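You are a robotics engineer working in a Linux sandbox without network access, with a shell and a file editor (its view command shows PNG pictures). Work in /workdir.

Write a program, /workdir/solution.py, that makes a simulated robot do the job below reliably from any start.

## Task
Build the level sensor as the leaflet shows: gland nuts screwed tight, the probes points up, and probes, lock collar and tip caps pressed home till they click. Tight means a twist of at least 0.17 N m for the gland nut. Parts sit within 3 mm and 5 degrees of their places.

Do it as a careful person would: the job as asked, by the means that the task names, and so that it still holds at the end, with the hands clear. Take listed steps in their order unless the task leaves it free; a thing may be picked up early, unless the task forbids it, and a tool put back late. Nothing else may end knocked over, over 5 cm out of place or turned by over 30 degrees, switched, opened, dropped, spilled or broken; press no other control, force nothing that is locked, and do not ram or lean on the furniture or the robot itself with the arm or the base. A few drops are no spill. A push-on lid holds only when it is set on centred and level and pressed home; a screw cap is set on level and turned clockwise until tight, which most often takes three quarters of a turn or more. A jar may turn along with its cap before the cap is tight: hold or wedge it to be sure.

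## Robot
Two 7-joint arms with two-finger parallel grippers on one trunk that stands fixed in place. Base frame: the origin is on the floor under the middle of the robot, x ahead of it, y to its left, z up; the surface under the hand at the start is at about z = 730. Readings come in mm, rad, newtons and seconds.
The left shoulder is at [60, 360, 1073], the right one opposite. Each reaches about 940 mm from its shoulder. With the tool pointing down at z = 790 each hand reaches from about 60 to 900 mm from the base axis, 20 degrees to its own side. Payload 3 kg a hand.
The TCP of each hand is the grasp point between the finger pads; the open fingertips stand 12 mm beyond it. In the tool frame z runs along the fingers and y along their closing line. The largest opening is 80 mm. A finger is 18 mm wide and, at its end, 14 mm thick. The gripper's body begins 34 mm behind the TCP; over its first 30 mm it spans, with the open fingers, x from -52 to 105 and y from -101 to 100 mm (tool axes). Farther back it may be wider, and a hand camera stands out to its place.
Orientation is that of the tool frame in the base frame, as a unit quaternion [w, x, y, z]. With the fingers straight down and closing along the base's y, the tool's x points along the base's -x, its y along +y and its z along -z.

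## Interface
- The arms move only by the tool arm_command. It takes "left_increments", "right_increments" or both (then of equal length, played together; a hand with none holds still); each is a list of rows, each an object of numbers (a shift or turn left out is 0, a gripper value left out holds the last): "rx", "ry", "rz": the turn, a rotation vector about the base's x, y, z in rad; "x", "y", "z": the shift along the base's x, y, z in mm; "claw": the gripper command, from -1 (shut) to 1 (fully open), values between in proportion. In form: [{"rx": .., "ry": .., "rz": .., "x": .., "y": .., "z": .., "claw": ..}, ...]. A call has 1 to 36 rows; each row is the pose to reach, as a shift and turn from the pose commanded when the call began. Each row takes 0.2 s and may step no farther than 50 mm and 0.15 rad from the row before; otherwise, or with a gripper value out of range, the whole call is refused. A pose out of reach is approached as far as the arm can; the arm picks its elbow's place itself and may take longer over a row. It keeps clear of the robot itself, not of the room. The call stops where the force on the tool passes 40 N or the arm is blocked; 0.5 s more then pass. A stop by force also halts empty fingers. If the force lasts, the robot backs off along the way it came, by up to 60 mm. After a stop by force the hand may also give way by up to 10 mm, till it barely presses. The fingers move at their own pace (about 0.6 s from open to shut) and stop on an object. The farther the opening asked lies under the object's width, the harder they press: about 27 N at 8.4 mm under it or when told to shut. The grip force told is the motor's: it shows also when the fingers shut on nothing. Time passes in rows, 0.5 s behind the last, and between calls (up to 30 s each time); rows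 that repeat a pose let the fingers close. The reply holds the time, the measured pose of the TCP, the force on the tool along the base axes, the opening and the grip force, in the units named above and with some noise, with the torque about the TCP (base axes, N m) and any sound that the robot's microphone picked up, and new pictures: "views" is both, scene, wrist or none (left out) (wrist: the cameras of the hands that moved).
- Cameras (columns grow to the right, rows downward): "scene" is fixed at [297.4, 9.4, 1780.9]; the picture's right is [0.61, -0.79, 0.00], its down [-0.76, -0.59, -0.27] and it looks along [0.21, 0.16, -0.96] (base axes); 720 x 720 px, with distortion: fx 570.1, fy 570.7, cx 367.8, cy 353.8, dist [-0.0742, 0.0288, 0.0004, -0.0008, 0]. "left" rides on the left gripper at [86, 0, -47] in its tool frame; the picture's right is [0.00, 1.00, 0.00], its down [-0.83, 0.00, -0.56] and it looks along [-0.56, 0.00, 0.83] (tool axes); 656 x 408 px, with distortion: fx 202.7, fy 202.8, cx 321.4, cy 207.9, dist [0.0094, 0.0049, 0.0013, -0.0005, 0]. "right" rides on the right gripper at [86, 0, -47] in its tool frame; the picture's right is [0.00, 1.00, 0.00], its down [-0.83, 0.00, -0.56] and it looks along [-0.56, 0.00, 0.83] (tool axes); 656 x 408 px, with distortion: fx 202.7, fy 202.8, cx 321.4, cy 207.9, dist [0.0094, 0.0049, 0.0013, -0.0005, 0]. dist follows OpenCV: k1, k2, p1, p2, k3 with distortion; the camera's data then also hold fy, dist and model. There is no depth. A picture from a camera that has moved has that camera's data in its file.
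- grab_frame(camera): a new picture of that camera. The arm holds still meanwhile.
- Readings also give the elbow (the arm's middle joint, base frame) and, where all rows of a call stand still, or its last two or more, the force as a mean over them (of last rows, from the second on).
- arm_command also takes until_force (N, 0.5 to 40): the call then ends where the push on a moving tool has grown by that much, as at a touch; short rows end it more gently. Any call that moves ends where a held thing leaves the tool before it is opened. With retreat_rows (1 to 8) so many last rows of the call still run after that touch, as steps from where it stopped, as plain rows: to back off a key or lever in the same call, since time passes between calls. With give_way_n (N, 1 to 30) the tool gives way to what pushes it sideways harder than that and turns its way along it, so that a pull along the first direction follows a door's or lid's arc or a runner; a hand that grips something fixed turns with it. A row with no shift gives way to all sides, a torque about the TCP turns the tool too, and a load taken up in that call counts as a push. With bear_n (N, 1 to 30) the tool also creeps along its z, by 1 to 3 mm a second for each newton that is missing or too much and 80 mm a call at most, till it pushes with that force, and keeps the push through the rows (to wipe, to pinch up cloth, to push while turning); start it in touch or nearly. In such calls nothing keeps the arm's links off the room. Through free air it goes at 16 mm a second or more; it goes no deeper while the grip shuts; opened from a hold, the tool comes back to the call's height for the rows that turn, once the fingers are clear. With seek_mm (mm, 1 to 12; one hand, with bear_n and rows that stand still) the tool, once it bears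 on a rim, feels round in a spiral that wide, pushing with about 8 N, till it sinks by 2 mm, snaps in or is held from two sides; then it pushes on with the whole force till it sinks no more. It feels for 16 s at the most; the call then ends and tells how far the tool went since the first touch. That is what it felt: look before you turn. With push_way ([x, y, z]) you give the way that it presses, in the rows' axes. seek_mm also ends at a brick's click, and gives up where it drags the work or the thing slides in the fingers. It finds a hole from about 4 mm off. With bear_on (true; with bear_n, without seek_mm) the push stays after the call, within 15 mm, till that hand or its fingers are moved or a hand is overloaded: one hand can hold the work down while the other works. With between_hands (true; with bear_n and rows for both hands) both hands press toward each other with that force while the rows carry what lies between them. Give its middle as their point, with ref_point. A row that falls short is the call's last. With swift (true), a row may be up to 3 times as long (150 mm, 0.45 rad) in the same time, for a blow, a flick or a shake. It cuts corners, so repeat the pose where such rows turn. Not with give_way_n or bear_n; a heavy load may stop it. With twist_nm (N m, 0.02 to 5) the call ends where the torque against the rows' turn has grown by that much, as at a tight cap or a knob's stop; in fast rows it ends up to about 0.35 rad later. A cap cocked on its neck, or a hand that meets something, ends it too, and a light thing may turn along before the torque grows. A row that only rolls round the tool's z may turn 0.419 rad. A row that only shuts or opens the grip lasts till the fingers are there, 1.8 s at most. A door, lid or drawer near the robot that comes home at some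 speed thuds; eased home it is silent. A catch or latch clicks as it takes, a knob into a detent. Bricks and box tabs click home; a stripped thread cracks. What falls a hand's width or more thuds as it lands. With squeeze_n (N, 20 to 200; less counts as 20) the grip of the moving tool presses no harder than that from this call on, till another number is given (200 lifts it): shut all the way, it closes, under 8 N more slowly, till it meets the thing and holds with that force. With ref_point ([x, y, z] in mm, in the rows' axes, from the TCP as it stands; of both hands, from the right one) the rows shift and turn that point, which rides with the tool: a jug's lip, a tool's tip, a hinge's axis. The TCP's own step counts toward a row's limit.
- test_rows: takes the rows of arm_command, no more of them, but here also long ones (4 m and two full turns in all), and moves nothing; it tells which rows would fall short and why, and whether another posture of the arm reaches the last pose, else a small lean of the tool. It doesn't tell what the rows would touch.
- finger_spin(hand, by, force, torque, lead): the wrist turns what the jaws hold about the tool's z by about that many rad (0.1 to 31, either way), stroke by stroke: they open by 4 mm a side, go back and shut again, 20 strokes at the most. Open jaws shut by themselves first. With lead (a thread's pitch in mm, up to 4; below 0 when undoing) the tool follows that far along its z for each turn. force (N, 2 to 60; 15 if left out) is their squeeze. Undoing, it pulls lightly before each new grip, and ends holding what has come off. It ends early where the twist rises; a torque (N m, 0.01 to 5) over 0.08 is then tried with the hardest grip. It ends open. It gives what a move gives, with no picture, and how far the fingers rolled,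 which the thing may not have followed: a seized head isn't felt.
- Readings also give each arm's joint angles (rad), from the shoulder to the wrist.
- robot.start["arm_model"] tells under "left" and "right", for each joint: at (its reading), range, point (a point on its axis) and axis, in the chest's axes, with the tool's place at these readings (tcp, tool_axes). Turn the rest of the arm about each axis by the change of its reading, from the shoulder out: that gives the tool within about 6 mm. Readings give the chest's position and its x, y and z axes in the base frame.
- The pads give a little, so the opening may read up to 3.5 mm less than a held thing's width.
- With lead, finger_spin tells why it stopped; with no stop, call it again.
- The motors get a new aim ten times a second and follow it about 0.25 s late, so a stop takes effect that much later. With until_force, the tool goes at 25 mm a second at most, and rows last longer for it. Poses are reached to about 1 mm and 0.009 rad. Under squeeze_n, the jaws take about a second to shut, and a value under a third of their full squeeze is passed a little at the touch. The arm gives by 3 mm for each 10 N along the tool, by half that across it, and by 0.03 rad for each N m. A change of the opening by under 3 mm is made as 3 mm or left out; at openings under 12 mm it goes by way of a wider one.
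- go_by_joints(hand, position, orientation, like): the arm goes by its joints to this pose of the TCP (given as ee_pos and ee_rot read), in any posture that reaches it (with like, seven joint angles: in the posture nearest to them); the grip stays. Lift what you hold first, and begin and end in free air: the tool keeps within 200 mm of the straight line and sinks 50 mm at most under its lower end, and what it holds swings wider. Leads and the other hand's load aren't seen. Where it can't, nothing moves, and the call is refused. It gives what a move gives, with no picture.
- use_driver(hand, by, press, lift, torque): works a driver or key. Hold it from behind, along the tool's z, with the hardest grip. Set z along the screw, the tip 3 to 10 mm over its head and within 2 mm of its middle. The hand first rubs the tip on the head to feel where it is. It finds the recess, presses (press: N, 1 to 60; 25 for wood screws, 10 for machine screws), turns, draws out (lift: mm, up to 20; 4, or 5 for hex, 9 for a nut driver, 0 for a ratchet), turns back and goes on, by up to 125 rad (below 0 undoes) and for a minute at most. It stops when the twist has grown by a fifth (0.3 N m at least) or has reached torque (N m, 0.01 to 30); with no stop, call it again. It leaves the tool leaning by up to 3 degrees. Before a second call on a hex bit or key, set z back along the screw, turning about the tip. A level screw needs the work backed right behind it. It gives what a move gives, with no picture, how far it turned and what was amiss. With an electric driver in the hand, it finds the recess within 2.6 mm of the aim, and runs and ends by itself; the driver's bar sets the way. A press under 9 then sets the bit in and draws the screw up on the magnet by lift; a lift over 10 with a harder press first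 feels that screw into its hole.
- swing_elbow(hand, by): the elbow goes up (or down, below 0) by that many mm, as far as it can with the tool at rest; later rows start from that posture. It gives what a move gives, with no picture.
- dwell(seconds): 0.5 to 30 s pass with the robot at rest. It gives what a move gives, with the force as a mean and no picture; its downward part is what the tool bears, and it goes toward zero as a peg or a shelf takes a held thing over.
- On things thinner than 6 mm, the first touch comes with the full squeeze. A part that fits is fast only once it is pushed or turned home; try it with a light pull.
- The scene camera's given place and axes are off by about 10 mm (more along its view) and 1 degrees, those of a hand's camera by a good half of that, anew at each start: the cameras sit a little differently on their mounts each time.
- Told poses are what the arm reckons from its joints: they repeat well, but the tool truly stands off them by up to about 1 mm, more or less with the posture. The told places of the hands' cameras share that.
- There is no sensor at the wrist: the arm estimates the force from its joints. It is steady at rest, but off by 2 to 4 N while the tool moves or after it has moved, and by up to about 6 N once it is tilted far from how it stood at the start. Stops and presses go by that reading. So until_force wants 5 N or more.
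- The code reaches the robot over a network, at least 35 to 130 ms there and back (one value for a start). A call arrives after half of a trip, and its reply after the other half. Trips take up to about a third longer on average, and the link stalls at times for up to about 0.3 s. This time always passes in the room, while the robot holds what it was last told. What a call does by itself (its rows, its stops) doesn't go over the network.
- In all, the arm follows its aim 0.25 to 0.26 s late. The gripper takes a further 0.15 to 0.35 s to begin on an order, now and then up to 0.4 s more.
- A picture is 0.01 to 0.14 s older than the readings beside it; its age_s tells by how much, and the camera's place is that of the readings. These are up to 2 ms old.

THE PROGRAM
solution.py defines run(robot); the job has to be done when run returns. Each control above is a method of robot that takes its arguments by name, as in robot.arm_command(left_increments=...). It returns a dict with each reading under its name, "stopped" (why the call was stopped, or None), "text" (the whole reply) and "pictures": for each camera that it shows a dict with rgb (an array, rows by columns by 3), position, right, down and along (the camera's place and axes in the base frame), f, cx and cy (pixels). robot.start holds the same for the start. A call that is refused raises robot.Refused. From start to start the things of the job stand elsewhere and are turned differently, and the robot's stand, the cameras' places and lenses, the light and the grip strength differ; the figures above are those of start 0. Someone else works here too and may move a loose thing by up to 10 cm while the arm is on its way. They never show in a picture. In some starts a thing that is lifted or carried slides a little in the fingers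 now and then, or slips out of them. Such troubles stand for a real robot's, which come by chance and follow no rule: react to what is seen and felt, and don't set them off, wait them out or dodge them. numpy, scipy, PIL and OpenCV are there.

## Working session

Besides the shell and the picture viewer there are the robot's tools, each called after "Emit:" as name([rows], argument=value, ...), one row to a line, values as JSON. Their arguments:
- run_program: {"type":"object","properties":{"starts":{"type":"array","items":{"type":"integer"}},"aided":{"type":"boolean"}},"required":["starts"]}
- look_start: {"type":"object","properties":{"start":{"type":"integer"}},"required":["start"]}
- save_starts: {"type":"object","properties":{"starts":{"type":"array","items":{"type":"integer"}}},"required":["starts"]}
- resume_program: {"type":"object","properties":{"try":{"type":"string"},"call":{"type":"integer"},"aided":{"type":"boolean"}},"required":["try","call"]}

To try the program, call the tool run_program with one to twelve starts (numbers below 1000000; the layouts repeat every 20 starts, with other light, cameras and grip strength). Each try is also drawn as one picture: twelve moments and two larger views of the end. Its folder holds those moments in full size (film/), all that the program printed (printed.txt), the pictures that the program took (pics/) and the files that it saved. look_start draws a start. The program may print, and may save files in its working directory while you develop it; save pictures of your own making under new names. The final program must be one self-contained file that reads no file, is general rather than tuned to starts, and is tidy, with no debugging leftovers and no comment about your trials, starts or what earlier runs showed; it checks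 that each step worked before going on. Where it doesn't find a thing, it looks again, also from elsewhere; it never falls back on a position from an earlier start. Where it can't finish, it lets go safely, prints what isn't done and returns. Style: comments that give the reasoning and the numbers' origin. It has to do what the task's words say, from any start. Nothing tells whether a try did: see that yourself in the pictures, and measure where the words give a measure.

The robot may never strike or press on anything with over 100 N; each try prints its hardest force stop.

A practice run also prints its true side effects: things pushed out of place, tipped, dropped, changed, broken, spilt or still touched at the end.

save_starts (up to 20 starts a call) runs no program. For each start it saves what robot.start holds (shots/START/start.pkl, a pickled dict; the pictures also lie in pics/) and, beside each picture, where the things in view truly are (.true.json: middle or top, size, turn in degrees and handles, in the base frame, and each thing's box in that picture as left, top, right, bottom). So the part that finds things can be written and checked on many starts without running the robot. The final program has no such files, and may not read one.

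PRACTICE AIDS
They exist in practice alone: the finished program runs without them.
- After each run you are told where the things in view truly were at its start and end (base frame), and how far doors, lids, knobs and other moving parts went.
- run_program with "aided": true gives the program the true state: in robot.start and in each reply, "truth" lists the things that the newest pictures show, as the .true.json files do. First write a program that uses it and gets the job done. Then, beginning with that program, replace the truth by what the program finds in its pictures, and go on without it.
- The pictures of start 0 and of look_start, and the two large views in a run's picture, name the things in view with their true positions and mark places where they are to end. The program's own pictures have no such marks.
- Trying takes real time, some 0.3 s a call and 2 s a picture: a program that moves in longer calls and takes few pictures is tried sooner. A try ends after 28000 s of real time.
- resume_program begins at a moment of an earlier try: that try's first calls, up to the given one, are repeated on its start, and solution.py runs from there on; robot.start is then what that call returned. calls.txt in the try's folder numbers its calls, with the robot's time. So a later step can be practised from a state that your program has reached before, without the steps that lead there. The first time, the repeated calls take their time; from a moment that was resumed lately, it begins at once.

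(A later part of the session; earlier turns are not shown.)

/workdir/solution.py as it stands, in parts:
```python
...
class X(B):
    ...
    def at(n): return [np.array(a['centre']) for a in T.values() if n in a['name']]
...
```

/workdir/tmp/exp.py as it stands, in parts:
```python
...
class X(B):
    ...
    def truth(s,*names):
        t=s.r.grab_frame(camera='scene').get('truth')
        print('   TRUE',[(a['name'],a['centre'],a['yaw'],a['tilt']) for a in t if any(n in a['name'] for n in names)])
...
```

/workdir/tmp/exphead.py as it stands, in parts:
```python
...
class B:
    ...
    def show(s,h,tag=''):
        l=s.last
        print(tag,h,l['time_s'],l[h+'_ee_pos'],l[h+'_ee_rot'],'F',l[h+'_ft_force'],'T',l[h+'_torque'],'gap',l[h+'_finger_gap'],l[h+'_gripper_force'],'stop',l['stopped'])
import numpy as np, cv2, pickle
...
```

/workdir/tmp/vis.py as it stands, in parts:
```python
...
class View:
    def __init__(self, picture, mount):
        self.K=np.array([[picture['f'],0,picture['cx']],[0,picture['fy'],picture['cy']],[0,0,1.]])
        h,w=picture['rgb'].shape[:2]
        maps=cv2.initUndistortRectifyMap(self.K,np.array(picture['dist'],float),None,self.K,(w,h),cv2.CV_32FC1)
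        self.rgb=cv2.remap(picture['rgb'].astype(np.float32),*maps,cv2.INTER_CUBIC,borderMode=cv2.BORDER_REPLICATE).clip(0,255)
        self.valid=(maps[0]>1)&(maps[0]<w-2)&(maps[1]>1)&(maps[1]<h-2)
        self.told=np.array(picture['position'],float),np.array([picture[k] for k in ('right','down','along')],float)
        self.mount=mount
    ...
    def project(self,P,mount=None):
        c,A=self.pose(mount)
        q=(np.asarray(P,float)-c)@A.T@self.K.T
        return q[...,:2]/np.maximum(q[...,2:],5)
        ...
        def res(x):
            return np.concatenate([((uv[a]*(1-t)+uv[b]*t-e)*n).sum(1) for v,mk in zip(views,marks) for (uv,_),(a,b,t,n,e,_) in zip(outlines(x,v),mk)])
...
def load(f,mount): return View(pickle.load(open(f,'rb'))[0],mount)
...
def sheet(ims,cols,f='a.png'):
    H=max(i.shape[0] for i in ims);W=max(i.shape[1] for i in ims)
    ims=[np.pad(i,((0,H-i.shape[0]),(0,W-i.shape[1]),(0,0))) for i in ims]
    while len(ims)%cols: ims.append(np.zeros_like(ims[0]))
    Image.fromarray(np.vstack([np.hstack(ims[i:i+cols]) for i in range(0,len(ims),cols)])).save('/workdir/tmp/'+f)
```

View /workdir/tmp/a.png

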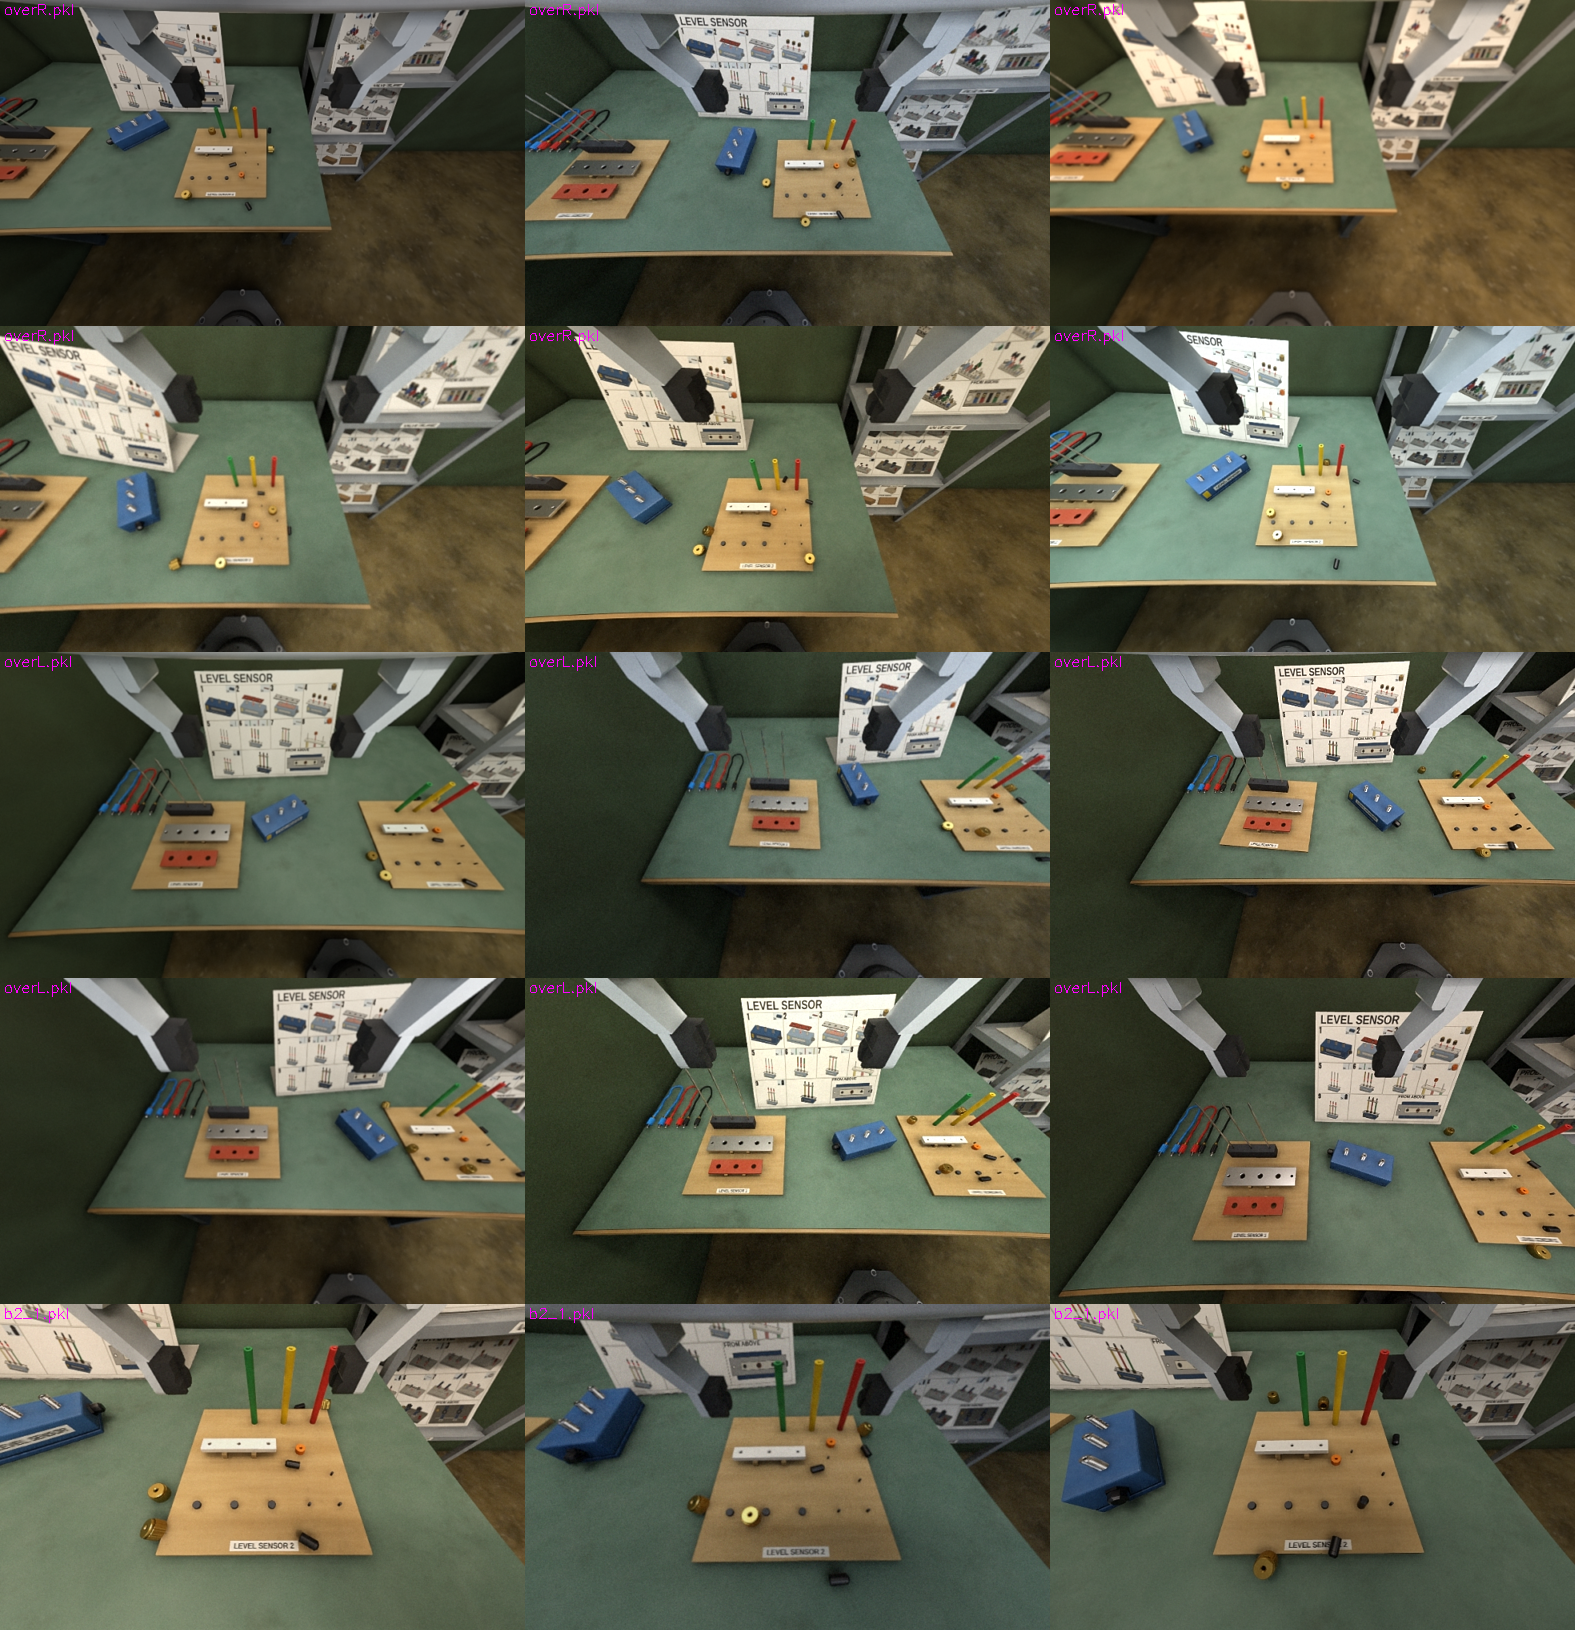

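```bash
cd /workdir; cat > tmp/crops.py <<'E'
import sys,glob,json,pickle,numpy as np,cv2
sys.path.insert(0,'tmp')
from vis import *
kind=sys.argv[1]; ims=[]
for d in sorted(glob.glob('runs/011_*')):
    T=[t for t in json.load(open(d+'/truth.json')) if kind in t['name']]
    for i in range(3):
        for k in (0,1):
            v=load(f'{d}/{kind}{i}_{k}.pkl',np.zeros(6)); t=T[i]
            u=v.project(t['centre']); 
            im=cv2.getRectSubPix(v.rgb,(64,64),tuple(map(float,u)))[::-1,::-1]
            im=cv2.resize(im,None,fx=2.05,fy=2.05,interpolation=cv2.INTER_CUBIC).clip(0,255).astype(np.uint8)
            cv2.putText(im,f"{d[-2:]}.{i} t{t['tilt']}",(2,10),0,.35,(255,0,255),1); ims.append(im)
sheet(ims,12,sys.argv[2])
E
python tmp/crops.py nut a.png; python tmp/crops.py cap b.png
```

```text
(no output)
```

View /workdir/tmp/a.png

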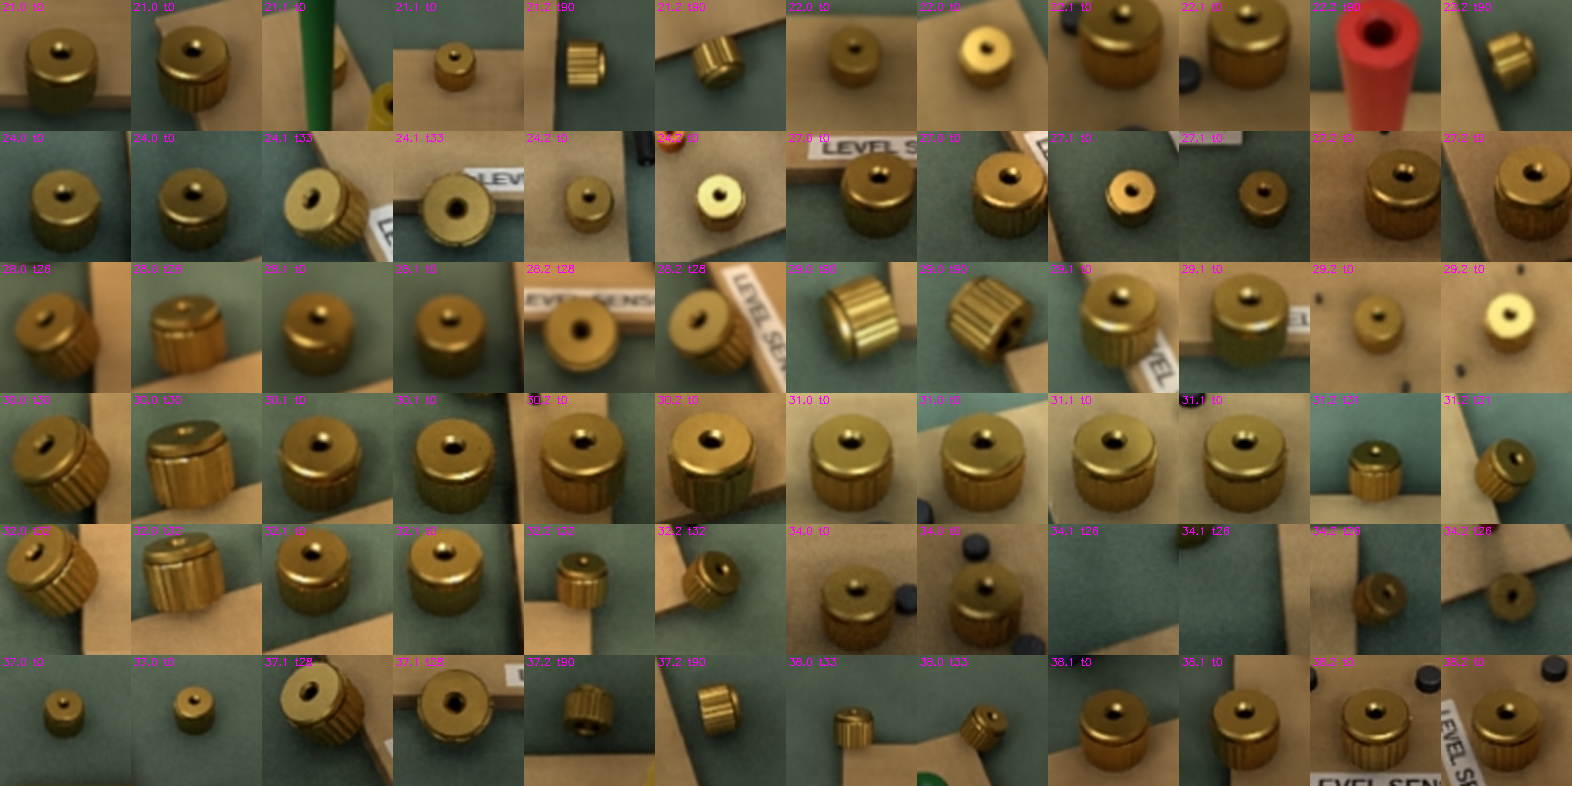

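View /workdir/tmp/b.png

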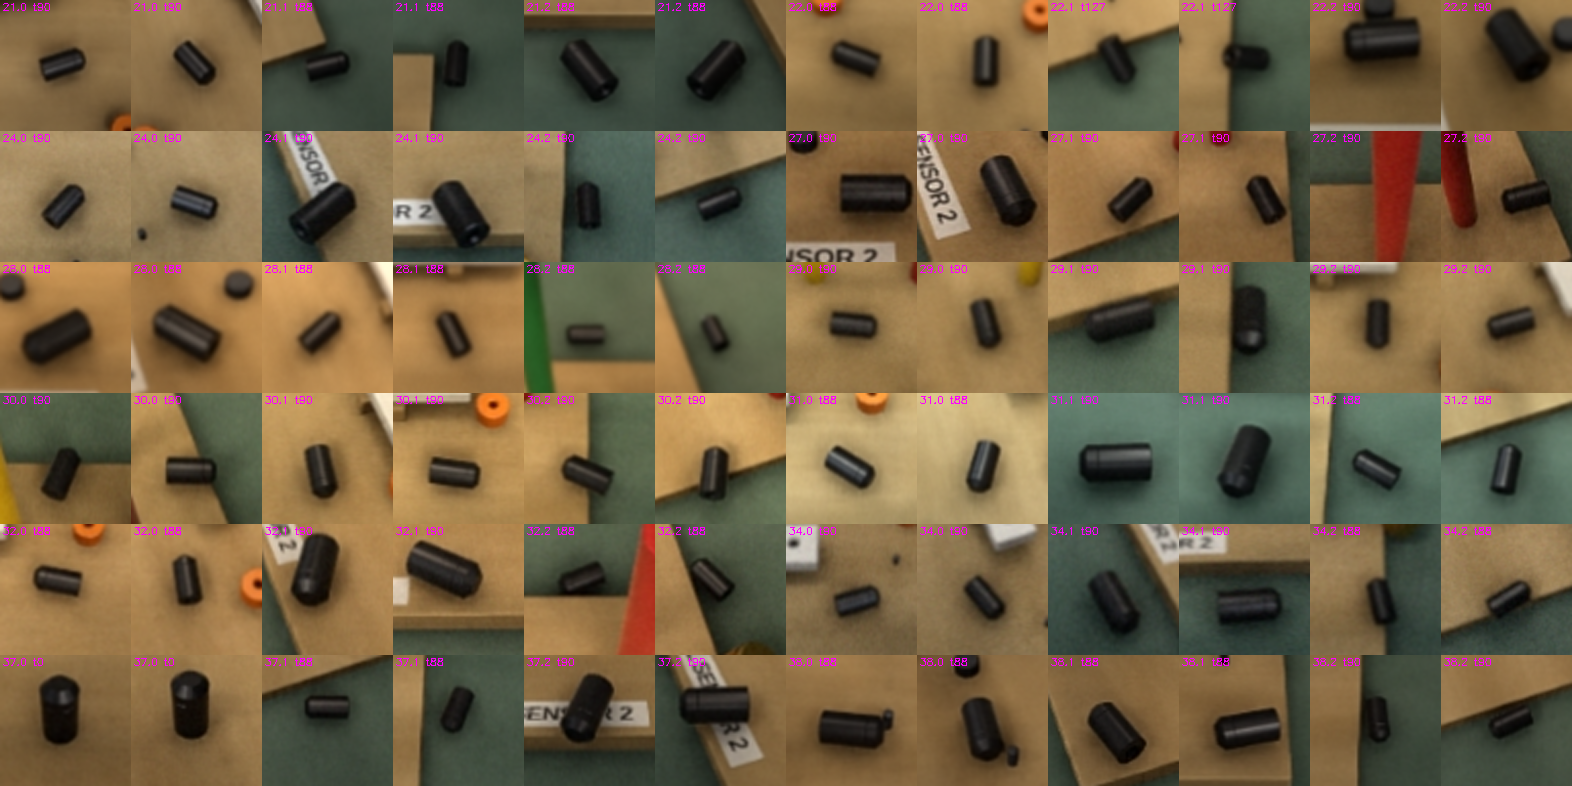

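```bash
cd /workdir; cat > src/10_geometry.py <<'E'
import itertools
from collections import namedtuple

import cv2
import numpy as np
from scipy.ndimage import map_coordinates
from scipy.spatial.transform import Rotation

# ---------------------------------------------------------------------------
# Geometry. Lengths are in mm and angles in degrees; a pose is a 4 x 4 matrix.
# ---------------------------------------------------------------------------

UP = np.array([0., 0., 1.])
FINGERS_DOWN = np.diag([-1., 1., -1., 1.])


def pose_of(place, rotation=np.eye(3)):
    pose = np.eye(4)
    pose[:3, :3], pose[:3, 3] = rotation, place
    return pose


def frame(place=(0, 0, 0), yaw=0., tilt=0.):
    """The pose whose z axis leans by `tilt` toward the bearing `yaw`."""
    (cy, ct), (sy, st) = np.cos(np.radians([yaw, tilt])), np.sin(np.radians([yaw, tilt]))
    return pose_of(place, [[cy * ct, -sy, cy * st], [sy * ct, cy, sy * st], [-st, 0, ct]])


def nudge(step):
    """The pose of a shift (mm) and a rotation vector (degrees)."""
    return pose_of(step[:3], cv2.Rodrigues(np.radians(step[3:6]))[0])


def inverse(pose):
    return pose_of(-pose[:3, 3] @ pose[:3, :3], pose[:3, :3].T)


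def carry(pose, points):
    return np.asarray(points, float) @ pose[:3, :3].T + pose[:3, 3]


def bearing(vector):
    return np.degrees(np.arctan2(vector[1], vector[0]))


def heading(yaw):
    return frame(yaw=yaw)[:3, 0]


def tilt_of(pose):
    return np.degrees(np.arccos(np.clip(pose[2, 2], -1, 1)))


def wrap(angle, period=360):
    return (angle + period / 2) % period - period / 2


def apart(a, b):
    """The distance of two places as seen from above."""
    return np.hypot(a[0] - b[0], a[1] - b[1])


def spread(low, high, step):
    return np.linspace(low, high, int(np.ceil(abs(high - low) / step)) + 1)


def block(xs, ys, zs, step=1e9):
    """Points on the edges and faces of a box, at most `step` apart."""
    grid = np.stack(np.meshgrid(*[spread(*ends, step) for ends in (xs, ys, zs)]), -1).reshape(-1, 3)
    return grid[((grid == grid.min(0)) | (grid == grid.max(0))).any(1)]


def slab(length, width, zs, at=(0, 0), step=6):
    return block((-length / 2, length / 2), (-width / 2, width / 2), zs, step) + (*at, 0)


def lathe(profile, at=(0, 0), sides=20):
    """Points on a body of revolution with this profile of (radius, height)."""
    angles = np.arange(sides) * 2 * np.pi / sides
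    return np.vstack([np.c_[at[0] + r * np.cos(angles), at[1] + r * np.sin(angles), np.full(sides, z)]
                      for r, z in profile])


def rod(radius, zs, at=(0, 0), sides=12):
    return lathe([(radius, z) for z in spread(*zs, 10)], at, sides)


class Stance(namedtuple('Stance', 'place yaw lean')):
    """A pose of the TCP with a level closing line. The camera looks along
    `yaw`, and a positive `lean` raises it. Unlike a matrix, the yaw keeps
    count of whole turns, as the wrist has to."""

    @property
    def pose(self):
        return frame(self.place, self.yaw, self.lean) @ FINGERS_DOWN

    def shifted(self, step):
        return self._replace(place=self.place + step)

    def toward(self, other, share):
        return Stance(*[a + (b - a) * share for a, b in zip(self, other)])


E
cat > tmp/stat.py <<'E'
import sys,glob,json,pickle,numpy as np,cv2
sys.path.insert(0,'tmp'); sys.path.pop(0); sys.path.append('tmp')
from vis import *
np.set_printoptions(suppress=True,precision=2,linewidth=170)
for d in sorted(glob.glob('runs/011_*')):
    T=json.load(open(d+'/truth.json')); g=lambda n:[np.array(t['centre']) for t in T if n in t['name']]
    b2=g('spacer')[0]-[20,40,16]; out=[]
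    for f in ('overR','b2_0','b2_1','b2_2','b2_3'):
        v=load(f'{d}/{f}.pkl',np.zeros(6))
        def col(P):
            u=v.project(P); ok=(u>0).all(1)&(u<[655,407]).all(1); u=u[ok].astype(int); return np.median(v.rgb[u[:,1],u[:,0]],0)
        X,Y=np.meshgrid(np.linspace(-1,1,20),np.linspace(-1,1,20)); G=np.c_[X.ravel(),Y.ravel(),0*X.ravel()]
        w=col(b2+G*110); t=col(b2+[0,200,-9]+G*[110,60,0])
        out.append(np.r_[w[1],np.log((w[[0,2]]+4)/(w[1]+4)),t[1]/w[1],np.log((t[[0,2]]+4)/(t[1]+4))-np.log((w[[0,2]]+4)/(w[1]+4))])
    out=np.array(out); print(d[-2:],out.mean(0),out.std(0))
E
mv tmp/stat.py tmp/cstat.py; python tmp/cstat.py
```

```text
21 [120.38   0.21  -0.41   0.83  -0.38   0.25] [6.79 0.   0.01 0.03 0.   0.01]
22 [132.79   0.22  -0.46   0.85  -0.37   0.25] [10.95  0.    0.01  0.04  0.01  0.01]
24 [138.09   0.16  -0.33   0.74  -0.37   0.22] [10.7   0.    0.    0.03  0.01  0.02]
27 [122.54   0.27  -0.46   0.83  -0.37   0.25] [4.38 0.   0.01 0.07 0.01 0.01]
28 [150.62   0.29  -0.51   0.84  -0.36   0.23] [13.86  0.    0.01  0.05  0.    0.01]
29 [154.77   0.21  -0.43   0.84  -0.36   0.23] [7.45 0.   0.01 0.03 0.01 0.01]
30 [146.45   0.24  -0.5    0.85  -0.36   0.24] [10.11  0.    0.    0.03  0.01  0.01]
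31 [179.76   0.12  -0.35   0.86  -0.34   0.22] [12.27  0.01  0.    0.04  0.01  0.  ]
32 [155.54   0.25  -0.46   0.87  -0.34   0.24] [9.1  0.01 0.   0.04 0.01 0.01]
34 [128.87   0.19  -0.37   0.84  -0.38   0.23] [13.36  0.    0.01  0.03  0.    0.01]
37 [126.07   0.22  -0.43   0.84  -0.36   0.23] [8.67 0.   0.01 0.05 0.   0.  ]
38 [121.24   0.24  -0.44   0.67  -0.4    0.31] [4.42 0.   0.01 0.06 0.03 0.04]
```

```bash
cd /workdir; cat > src/20_sight.py <<'E'
# ---------------------------------------------------------------------------
# Seeing. Colours say roughly where a thing is; its outlines say exactly.
# ---------------------------------------------------------------------------

TABLE_RGB = np.array([100., 118., 98.])   # every camera is balanced to show the table so


def ramp(value, none, full):
    return np.clip((value - none) / (full - none), 0, 1)


def hue_near(view, red, blue, red_reach, blue_reach):
    off = np.hypot((view.red - red) / red_reach, (view.blue - blue) / blue_reach)
    return ramp(off, 1.4, 0.6)


# How much each pixel looks like a material, from 0 to 1. red and blue are
# log(R/G) and log(B/G), which shade hardly changes; light is G over the table's G.
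LOOKS = {
    'table': lambda v: hue_near(v, -0.16, -0.19, 0.13, 0.13) * ramp(v.light, 0.35, 0.55),
    'wood': lambda v: hue_near(v, 0.21, -0.44, 0.14, 0.17) * ramp(v.light, 0.5, 0.7),
    'white': lambda v: hue_near(v, 0.05, -0.08, 0.12, 0.17) * ramp(v.light, 0.9, 1.2),
    'steel': lambda v: hue_near(v, 0.03, -0.03, 0.12, 0.2) * ramp(v.light, 0.35, 0.55),
    'blue': lambda v: ramp(v.blue - v.red, 0.2, 0.5),
    'rust': lambda v: hue_near(v, 0.83, -0.35, 0.35, 0.35),
    'brass': lambda v: ramp(v.blue, -0.52, -0.8) * ramp(v.red, 0.75, 0.55) * ramp(v.red, -0.4, -0.2),
    'orange': lambda v: ramp(v.red, 0.45, 0.7) * ramp(v.blue, -0.55, -0.8),
    'yellow': lambda v: ramp(v.blue, -0.7, -1.2) * ramp(v.red, 0.7, 0.5) * ramp(v.red, -0.4, -0.2),
    'red': lambda v: ramp(v.red, 0.6, 1.0) * ramp(v.blue, -0.7, -0.45),
    'green': lambda v: ramp(v.red, -0.4, -0.8) * ramp(v.blue, 0.0, -0.25),
    'black': lambda v: ramp(v.light, 0.6, 0.3),
}

# The mix of R, G and B that is higher inside an outline than around it. A mix is
# linear, so blur doesn't move the edge. None takes any step in colour.
EDGES = {
    'wood': (1, -1, 0), 'blue': (-1, 0, 1), 'black': (-0.4, -0.4, -0.2), 'white': (0, 0, 1),
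    'rust': (1, -1, 0), 'orange': (1, -1, 0), 'red': (1, -1, 0), 'green': (-1, 0.7, -0.3),
    'yellow': (0.4, 0.4, -1), 'steel': None, 'brass': None,
}


class Lens:
    """What is learnt about one hand's camera and holds for all its pictures."""

    def __init__(self, picture):
        self.matrix = np.array([[picture['f'], 0, picture['cx']], [0, picture['fy'], picture['cy']], [0, 0, 1.]])
        self.size = picture['rgb'].shape[1::-1]
        self.maps = cv2.initUndistortRectifyMap(self.matrix, np.array(picture['dist'], float), None,
                                                self.matrix, self.size, cv2.CV_32FC1)
        self.gain = np.ones(3)
        self.mount = np.zeros(6)   # from the told place of the camera to the true one


class View:
    """An undistorted picture, with the pose and the opening of the hand that took it."""

    def __init__(self, picture, lens, tool, gap):
        self.lens, self.tool, self.gap = lens, tool, gap
        self.told = pose_of(picture['position'], np.array([picture[k] for k in ('right', 'down', 'along')]).T)
        self.raw = cv2.remap(picture['rgb'].astype(np.float32), *lens.maps, cv2.INTER_CUBIC,
                             borderMode=cv2.BORDER_REPLICATE).clip(0, 255)
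        self.balance()

    def balance(self):
        self.rgb = self.raw * self.lens.gain.astype(np.float32)
        r, g, b = cv2.split(cv2.GaussianBlur(self.rgb, (0, 0), 0.6) + 4)   # the 4 calms the grain in the dark
        self.red, self.blue, self.light = np.log(r / g), np.log(b / g), g / (TABLE_RGB[1] + 4)
        self.looks = {}

    def look(self, material):
        if material not in self.looks:
            self.looks[material] = LOOKS[material](self).astype(np.float32)
        return self.looks[material]

    def camera(self, mount=None):
        return self.told @ nudge(self.lens.mount if mount is None else mount)

    def project(self, points, mount=None):
        seen = carry(inverse(self.camera(mount)), points)
        seen[..., 2] = np.maximum(seen[..., 2], 5)
        return (seen @ self.lens.matrix.T)[..., :2] / seen[..., 2:]

    def paint(self, mask, points, value, rim=0):
        pixels = np.clip(self.project(points), -4000, 4000)
        hull = cv2.convexHull(np.round(pixels * 8).astype(np.int32))
        cv2.fillConvexPoly(mask, hull, value, cv2.LINE_8, 3)
        if rim:
            cv2.polylines(mask, [hull], True, value, 2 * rim, cv2.LINE_8, 3)

    def clear_of(self, pieces=(), fingers=True):
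        """The mask of the pixels that show neither the hand nor these convex pieces."""
        mask = np.zeros(self.rgb.shape[:2], np.uint8)
        mask[5:-18, 7:-7] = 1   # the rims are made up by undistorting; the palm shows in the last rows
        for box in finger_boxes(self.gap) if fingers else ():
            self.paint(mask, carry(self.tool, block(*box)), 0, 3)
        for piece in pieces:
            self.paint(mask, piece, 0, 2)
        return mask


def sample(image, pixels):
    return map_coordinates(image, [pixels[..., 1], pixels[..., 0]], order=1, mode='constant')


Marks = namedtuple('Marks', 'first second share normal edge strong')


def trace(view, mask, pixels, material, reach):
    """Walk round the convex outline of `pixels` and find the picture's edge
    within `reach` pixels of each step."""
    hull = cv2.convexHull(pixels.astype(np.float32), returnPoints=False)[:, 0]
    after = np.roll(hull, -1)
    sides = pixels[after] - pixels[hull]
    lengths = np.linalg.norm(sides, axis=1) + 1e-9
    ends = np.cumsum(lengths)
    count = int(np.clip(ends[-1] / 2, 12, 300))
    walked = (np.arange(count) + 0.5) * ends[-1] / count
    side = np.searchsorted(ends, walked)
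    share = 1 - ((ends[side] - walked) / lengths[side])[:, None]
    spots = pixels[hull[side]] + share * sides[side]
    normals = sides[side][:, ::-1] * (1, -1) / lengths[side][:, None]
    shown = sample(mask, spots) > 0
    side, share, spots, normals = side[shown], share[shown], spots[shown], normals[shown]

    offsets = np.arange(-reach - 1.25, reach + 1.3, 0.5)
    across = spots[:, None] + offsets[:, None] * normals[:, None]
    colours = np.stack([sample(view.rgb[..., i], across) for i in range(3)], -1)
    steps, offsets = colours[:, :-3] - colours[:, 3:], offsets[:-3] + 0.75
    steps = np.linalg.norm(steps, axis=2) if EDGES[material] is None else steps @ EDGES[material]
    best = np.argmax((steps * np.exp(-0.5 * (offsets / reach) ** 2))[:, 1:-1], axis=1) + 1
    before, peak, behind = (steps[np.arange(len(best)), best + i] for i in (-1, 0, 1))
    between = np.clip(0.5 * (before - behind) / np.minimum(before - 2 * peak + behind, -1e-6), -1, 1)
    edges = spots + (offsets[best] + 0.5 * between)[:, None] * normals
    return Marks(hull[side], after[side], share, normals, edges, peak > 6)   # the grain makes steps of up to 6


def adjust(outlines, doubt, views, masks, reaches=(6, 3, 2, 2)):
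    """Find the numbers x for which outlines(x, view), a list of (pixels, material), lie on
    the edges in the views. x is expected within `doubt` of zero. Also returns the
    share of the outlines in sight that lie on an edge."""
    doubt = np.array(doubt, float)
    scaled = np.zeros(len(doubt))
    for reach in reaches:
        marks = [[trace(view, mask, pixels, material, reach) for pixels, material in outlines(scaled * doubt, view)]
                 for view, mask in zip(views, masks)]
        strong = np.concatenate([mark.strong for row in marks for mark in row])

        def misses(scaled):
            return np.concatenate([
                ((pixels[m.first] * (1 - m.share) + pixels[m.second] * m.share - m.edge) * m.normal).sum(1)
                for view, row in zip(views, marks) for (pixels, _), m in zip(outlines(scaled * doubt, view), row)])

        miss = misses(scaled)
        slopes = np.array([(misses(scaled + probe) - miss) / 0.01 for probe in 0.01 * np.eye(len(doubt))]).T
        step = np.zeros(len(doubt))
        for _ in range(6):
            weights = strong / (1 + ((miss + slopes @ step) / (0.25 * reach)) ** 2)   # other things' edges count little
            step = -np.linalg.solve(slopes.T @ (slopes * weights[:, None]) + np.eye(len(doubt)),
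                                    slopes.T @ (weights * miss) + scaled)
        scaled = scaled + step
    on_edge = strong & (np.abs(misses(scaled)) < 1)
    return scaled * doubt, on_edge.sum() / max(len(on_edge), 10)


class Chart:
    """A square grid laid over the table, onto which pictures are thrown."""

    def __init__(self, middle, reach, step):
        self.step = step
        line = np.arange(-reach, reach + step / 2, step)
        self.xy = np.stack(np.meshgrid(middle[0] + line, middle[1] + line, indexing='ij'), -1)

    def of(self, material, height, views, masks, how=np.mean):
        """How much each cell looks like the material if it lies at this height. Things at
        other heights fall on other cells in each view, and so fade."""
        cells = np.dstack([self.xy, np.broadcast_to(height, self.xy.shape[:2])])
        total = count = 0
        for view, mask in zip(views, masks):
            pixels = view.project(cells).astype(np.float32)
            shown = cv2.remap(mask, pixels, None, cv2.INTER_NEAREST)
            total = total + shown * cv2.remap(view.look(material), pixels, None, cv2.INTER_LINEAR)
            count = count + shown
        return (total / np.maximum(count, 1)).astype(np.float32)

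    def cover(self, layer, yaw, length, width, ahead=0.):
        """The mean of the layer under a rectangle that is turned by yaw, for each cell."""
        half = int((abs(ahead) + np.hypot(length, width) / 2) / self.step) + 1
        along, across = carry(frame(yaw=-yaw), np.dstack([*np.mgrid[-half:half + 1, -half:half + 1] * self.step,
                                                          np.zeros((2 * half + 1,) * 2)])).transpose(2, 0, 1)[:2]
        kernel = (ramp(abs(along - ahead) - length / 2, self.step / 2, -self.step / 2)
                  * ramp(abs(across) - width / 2, self.step / 2, -self.step / 2))
        return cv2.filter2D(layer, -1, (kernel / kernel.sum()).astype(np.float32), borderType=cv2.BORDER_CONSTANT)

    def patch(self, layer, yaw, length, width, rim):
        """How much more the layer holds in a rectangle than in a rim round it."""
        share = length * width / ((length + 2 * rim) * (width + 2 * rim))
        inner = self.cover(layer, yaw, length, width)
        return inner - (self.cover(layer, yaw, length + 2 * rim, width + 2 * rim) - share * inner) / (1 - share)

    def peaks(self, score, yaws, spacing, count=1):
        """The best (score, place, yaw) of score(yaw), at least `spacing` apart."""
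        scores = np.array([score(yaw) for yaw in yaws])
        best, found = scores.max(0), []
        for _ in range(count):
            cell = np.unravel_index(np.argmax(best), best.shape)
            found.append((best[cell], self.xy[cell], yaws[np.argmax(scores[:, cell[0], cell[1]])]))
            best = np.where(np.linalg.norm(self.xy - self.xy[cell], axis=2) < spacing, -9, best)
        return found


def finger_boxes(gap):
    """Each finger's end, its slant and its root as (xs, ys, zs) in tool axes."""
    steps = [((0, 14.3), (-6, 12)), ((7, 23), (-14, -6)), ((13, 32), (-34, -14))]
    return [((-9.5, 9.5), sorted(side * (gap / 2 + y) for y in ys), zs) for ys, zs in steps for side in (-1, 1)]


E
cat > tmp/dev.py <<'E'
import glob,json,pickle,sys,time
from PIL import Image
import os
for _f in sorted(glob.glob('/workdir/src/*.py')): exec(compile(open(_f).read(),_f,'exec'))
np.set_printoptions(suppress=True,precision=2,linewidth=170)
DIRS=sorted(glob.glob('/workdir/runs/011_*'))
def toolof(r,h):
    q=r[h+'_ee_rot']; return pose_of(r[h+'_ee_pos'],Rotation.from_quat([*q[1:],q[0]]).as_matrix())
def load(f,lens,h):
    d=pickle.load(open(f,'rb')); return View(d[0],lens,toolof(d[1],h),d[1][h+'_finger_gap'])
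def lensof(f): return Lens(pickle.load(open(f,'rb'))[0])
def draw(v,pieces,size=400,pad=10,img=None,box=None):
    allp=np.vstack(pieces);lo=np.maximum(allp.min(0)-pad,0).astype(int);hi=np.minimum(allp.max(0)+pad,[655,407]).astype(int)
    if box is not None: lo,hi=np.array(box[:2]),np.array(box[2:])
    if (hi<=lo+2).any(): return np.zeros((10,10,3),np.uint8)
    sc=size/max(hi-lo); src=v.rgb if img is None else img
    if src.ndim==2: src=np.dstack([src*255.]*3)
    im=cv2.resize(src[lo[1]:hi[1],lo[0]:hi[0]].astype(np.float32),None,fx=sc,fy=sc,interpolation=cv2.INTER_CUBIC).clip(0,255).astype(np.uint8)
    for p in pieces:
        h=cv2.convexHull((((np.clip(p,-2000,2000)-lo+.5)*sc-.5)*16).astype(np.int32));cv2.polylines(im,[h],True,(255,0,255),1,cv2.LINE_AA,4)
    return np.ascontiguousarray(im[::-1,::-1])
def label(im,t): cv2.putText(im,str(t),(2,11),0,.4,(0,255,255),1); return im
def sheet(ims,cols,f='a.png'):
    ims=[np.dstack([(i*255).clip(0,255).astype(np.uint8)]*3) if i.ndim==2 else i for i in ims]
    H=max(i.shape[0] for i in ims);W=max(i.shape[1] for i in ims)
    ims=[np.pad(i,((0,H-i.shape[0]),(0,W-i.shape[1]),(0,0))) for i in ims]
    while len(ims)%cols: ims.append(np.zeros_like(ims[0]))
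    Image.fromarray(np.vstack([np.hstack(ims[i:i+cols]) for i in range(0,len(ims),cols)])).save('/workdir/tmp/'+f)
def truth(d,n): return [t for t in json.load(open(d+'/truth.json')) if n in t['name']]
E
cat > tmp/t1.py <<'E'
exec(open('/workdir/tmp/dev.py').read())
ims=[];res={}
for d in DIRS:
    for h,o,bs in(('left','overL',['b1_0','b1_1','b1_2']),('right','overR',['b2_0','b2_1','b2_2','b2_3'])):
        t0=time.time()
        lens=lensof(f'{d}/{o}.pkl'); v=load(f'{d}/{o}.pkl',lens,h)
        ch=Chart((600,200),200,8); px=v.project(np.dstack([ch.xy,np.full(ch.xy.shape[:2],730)]))
        ok=sample(v.clear_of(),px)>0; c=np.stack([sample(v.rgb[...,i],px) for i in range(3)],-1)[ok]
        c=c[c[:,1]>np.maximum(c[:,0],c[:,2])]; lens.gain=TABLE_RGB/np.median(c,0); v.balance()
        ch=Chart((600,450 if h=='left' else -100),450,5); m=[v.clear_of()]
        w=ch.of('wood',739,[v],m); tb=ch.of('table',730,[v],m)
        s,p,yaw=ch.peaks(lambda y:ch.patch(w-tb,y,260,250,20)*((ch.xy[...,1]>250)==(h=='left')),np.arange(-20,21,4),200)[0]
        vs=[load(f'{d}/{b}.pkl',lens,h) for b in bs]; P0=frame((*p,739),yaw)
        def out(x,v): return [(v.project(carry(P0@nudge([x[6],x[7],0,0,0,x[8]]),block((-130,130),(-125,125),(0,0.01))),x[:6]),'wood')]
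        x,sup=adjust(out,[5,5,8,.7,.7,.7,8,8,3],vs,[v.clear_of() for v in vs],(20,12,6,3,2,2))
        lens.mount=x[:6]; P=P0@nudge([x[6],x[7],0,0,0,x[8]])
        tr=np.array(truth(d,'spacer' if h=='right' else 'plate')[0]['centre'])
        print(d[-2:],h[0],'%.2f'%s,p,yaw,x,'%.2f'%sup,carry(inverse(P),tr)[:2],'%.1fs'%(time.time()-t0))
        res[d,h]=(lens.gain,lens.mount,P)
        v=vs[1]
        if len(ims)<12: ims.append(draw(v,[v.project(carry(v.tool,block(*b))) for b in finger_boxes(v.gap)]+[v.project(carry(v.tool,block((-9.3,9.3),(s*v.gap/2,s*(v.gap/2+8.7)),(-5.4,8.8)))) for s in(-1,1)],520,box=(100,260,340,407)))
pickle.dump(res,open('/workdir/tmp/cal.pkl','wb')); sheet(ims,3)
E
python tmp/t1.py
```

```text
21 l 1.28 [590. 610.] 0 [ 0.01  5.2   4.24 -0.73  0.34  0.26 15.44  5.34 -0.35] 0.97 [ 9.56 -0.28] 0.2s
21 r 1.39 [605.  -5.] 0 [-0.38  2.34 -5.73  0.27 -0.19 -0.34  0.51  0.76  0.16] 0.93 [19.6  39.18] 0.2s
22 l 1.07 [555. 570.] 0 [-1.91 -2.34  7.6   0.12 -0.03  0.12 -0.41 -4.76 -0.38] 0.96 [10.41 -0.17] 0.1s
22 r 1.19 [555. -55.] 0 [ 1.75 -4.57 12.53 -0.1  -0.08 -0.3   0.61 -0.15 -0.29] 0.95 [19.19 40.25] 0.2s
24 l 1.18 [555. 415.] 0 [-2.54 -1.95  5.1  -0.17  0.32  0.43 -0.58  0.4  -0.33] 0.96 [10.58 -0.34] 0.1s
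24 r 1.49 [ 550. -205.] 0 [-0.65  5.64 -3.29  0.29  0.17  0.18  4.38  0.26  0.02] 0.93 [20.63 39.74] 0.2s
27 l 1.33 [460. 570.] 0 [-3.21 -3.88 -6.09 -0.42 -0.03  0.11 -5.35 -4.48 -0.31] 0.96 [10.36 -0.47] 0.1s
27 r 1.43 [450. -65.] 0 [ 6.94  0.37  3.36 -0.05  0.5  -0.1   4.81 10.13  0.36] 0.91 [20.43 39.75] 0.2s
28 l 1.09 [650. 565.] 0 [ 0.25  0.81  7.06 -0.01  0.12  0.15  4.25  0.77  0.13] 0.98 [10.75 -0.8 ] 0.1s
28 r 1.35 [650. -55.] 0 [-1.13  2.89 -0.79 -0.02 -0.2  -0.19  4.    1.15 -0.27] 0.91 [20.82 38.95] 0.1s
29 l 1.06 [495. 560.] 0 [ 2.53  0.32 10.62  0.37  0.65  0.06  2.08  5.28 -1.35] 0.98 [ 9.95 -1.04] 0.1s
29 r 1.32 [505. -55.] 0 [ 2.15 -0.14  4.72  0.4  -0.01 -0.22 -0.07  0.68 -0.18] 0.93 [19.95 39.39] 0.1s
30 l 1.29 [505. 565.] 0 [-2.82  3.41  3.87 -0.37  0.31  0.42  5.78 -0.34 -0.59] 0.98 [10.21  0.44] 0.1s
30 r 1.29 [495. -55.] 0 [-0.82  2.56 14.16 -0.37 -0.19  0.14  8.54 -0.17 -0.27] 0.89 [21.27 40.27] 0.1s
31 l 1.30 [560. 520.] 0 [-1.87 -1.63 -5.51 -0.12 -0.51 -0.28 -5.34 -4.17 -0.69] 0.98 [10.35 -0.71] 0.1s
31 r 1.36 [ 550. -105.] 0 [ 0.51  3.22 11.45  0.02 -0.09 -0.33  5.06  0.38 -0.15] 0.94 [19.83 39.68] 0.1s
32 l 1.19 [510. 615.] 0 [ 1.17  2.62 -4.52  0.78 -0.29 -0.14 -5.51  0.55  0.28] 0.98 [10.5 -0.6] 0.1s
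32 r 1.32 [510.   0.] 0 [-3.52 -2.49  4.54  0.75 -0.13  0.16 -5.11 -4.62  0.1 ] 0.91 [20.18 39.58] 0.1s
34 l 1.19 [610. 465.] -4 [ 2.8  -0.49  0.22  0.05  0.24 -0.02  0.48  3.19  1.67] 0.97 [10.3   0.26] 0.1s
34 r 1.47 [ 600. -160.] 0 [-0.02  5.34 -4.61  0.04  0.57  0.04  3.86  5.19  0.88] 0.90 [21.75 39.49] 0.2s
37 l 1.32 [605. 555.] -4 [ 4.69  0.75 -4.08  0.05  0.9   0.24  2.9  14.68 -1.19] 0.97 [11.07  0.56] 0.1s
37 r 1.38 [610. -55.] 0 [-0.33 -2.   -2.88  0.67  0.2   0.28 -5.93  1.62 -0.01] 0.91 [20.93 38.38] 0.2s
38 l 1.00 [600. 510.] 0 [ 3.31  1.59 13.94 -0.17  0.06 -0.15  5.14  4.81 -0.3 ] 0.97 [9.86 0.24] 0.1s
38 r 1.54 [ 600. -110.] 0 [ -0.65   2.4  -12.97  -0.31   0.3    0.18   5.35   4.79  -0.29] 0.92 [19.44 40.31] 0.2s
```

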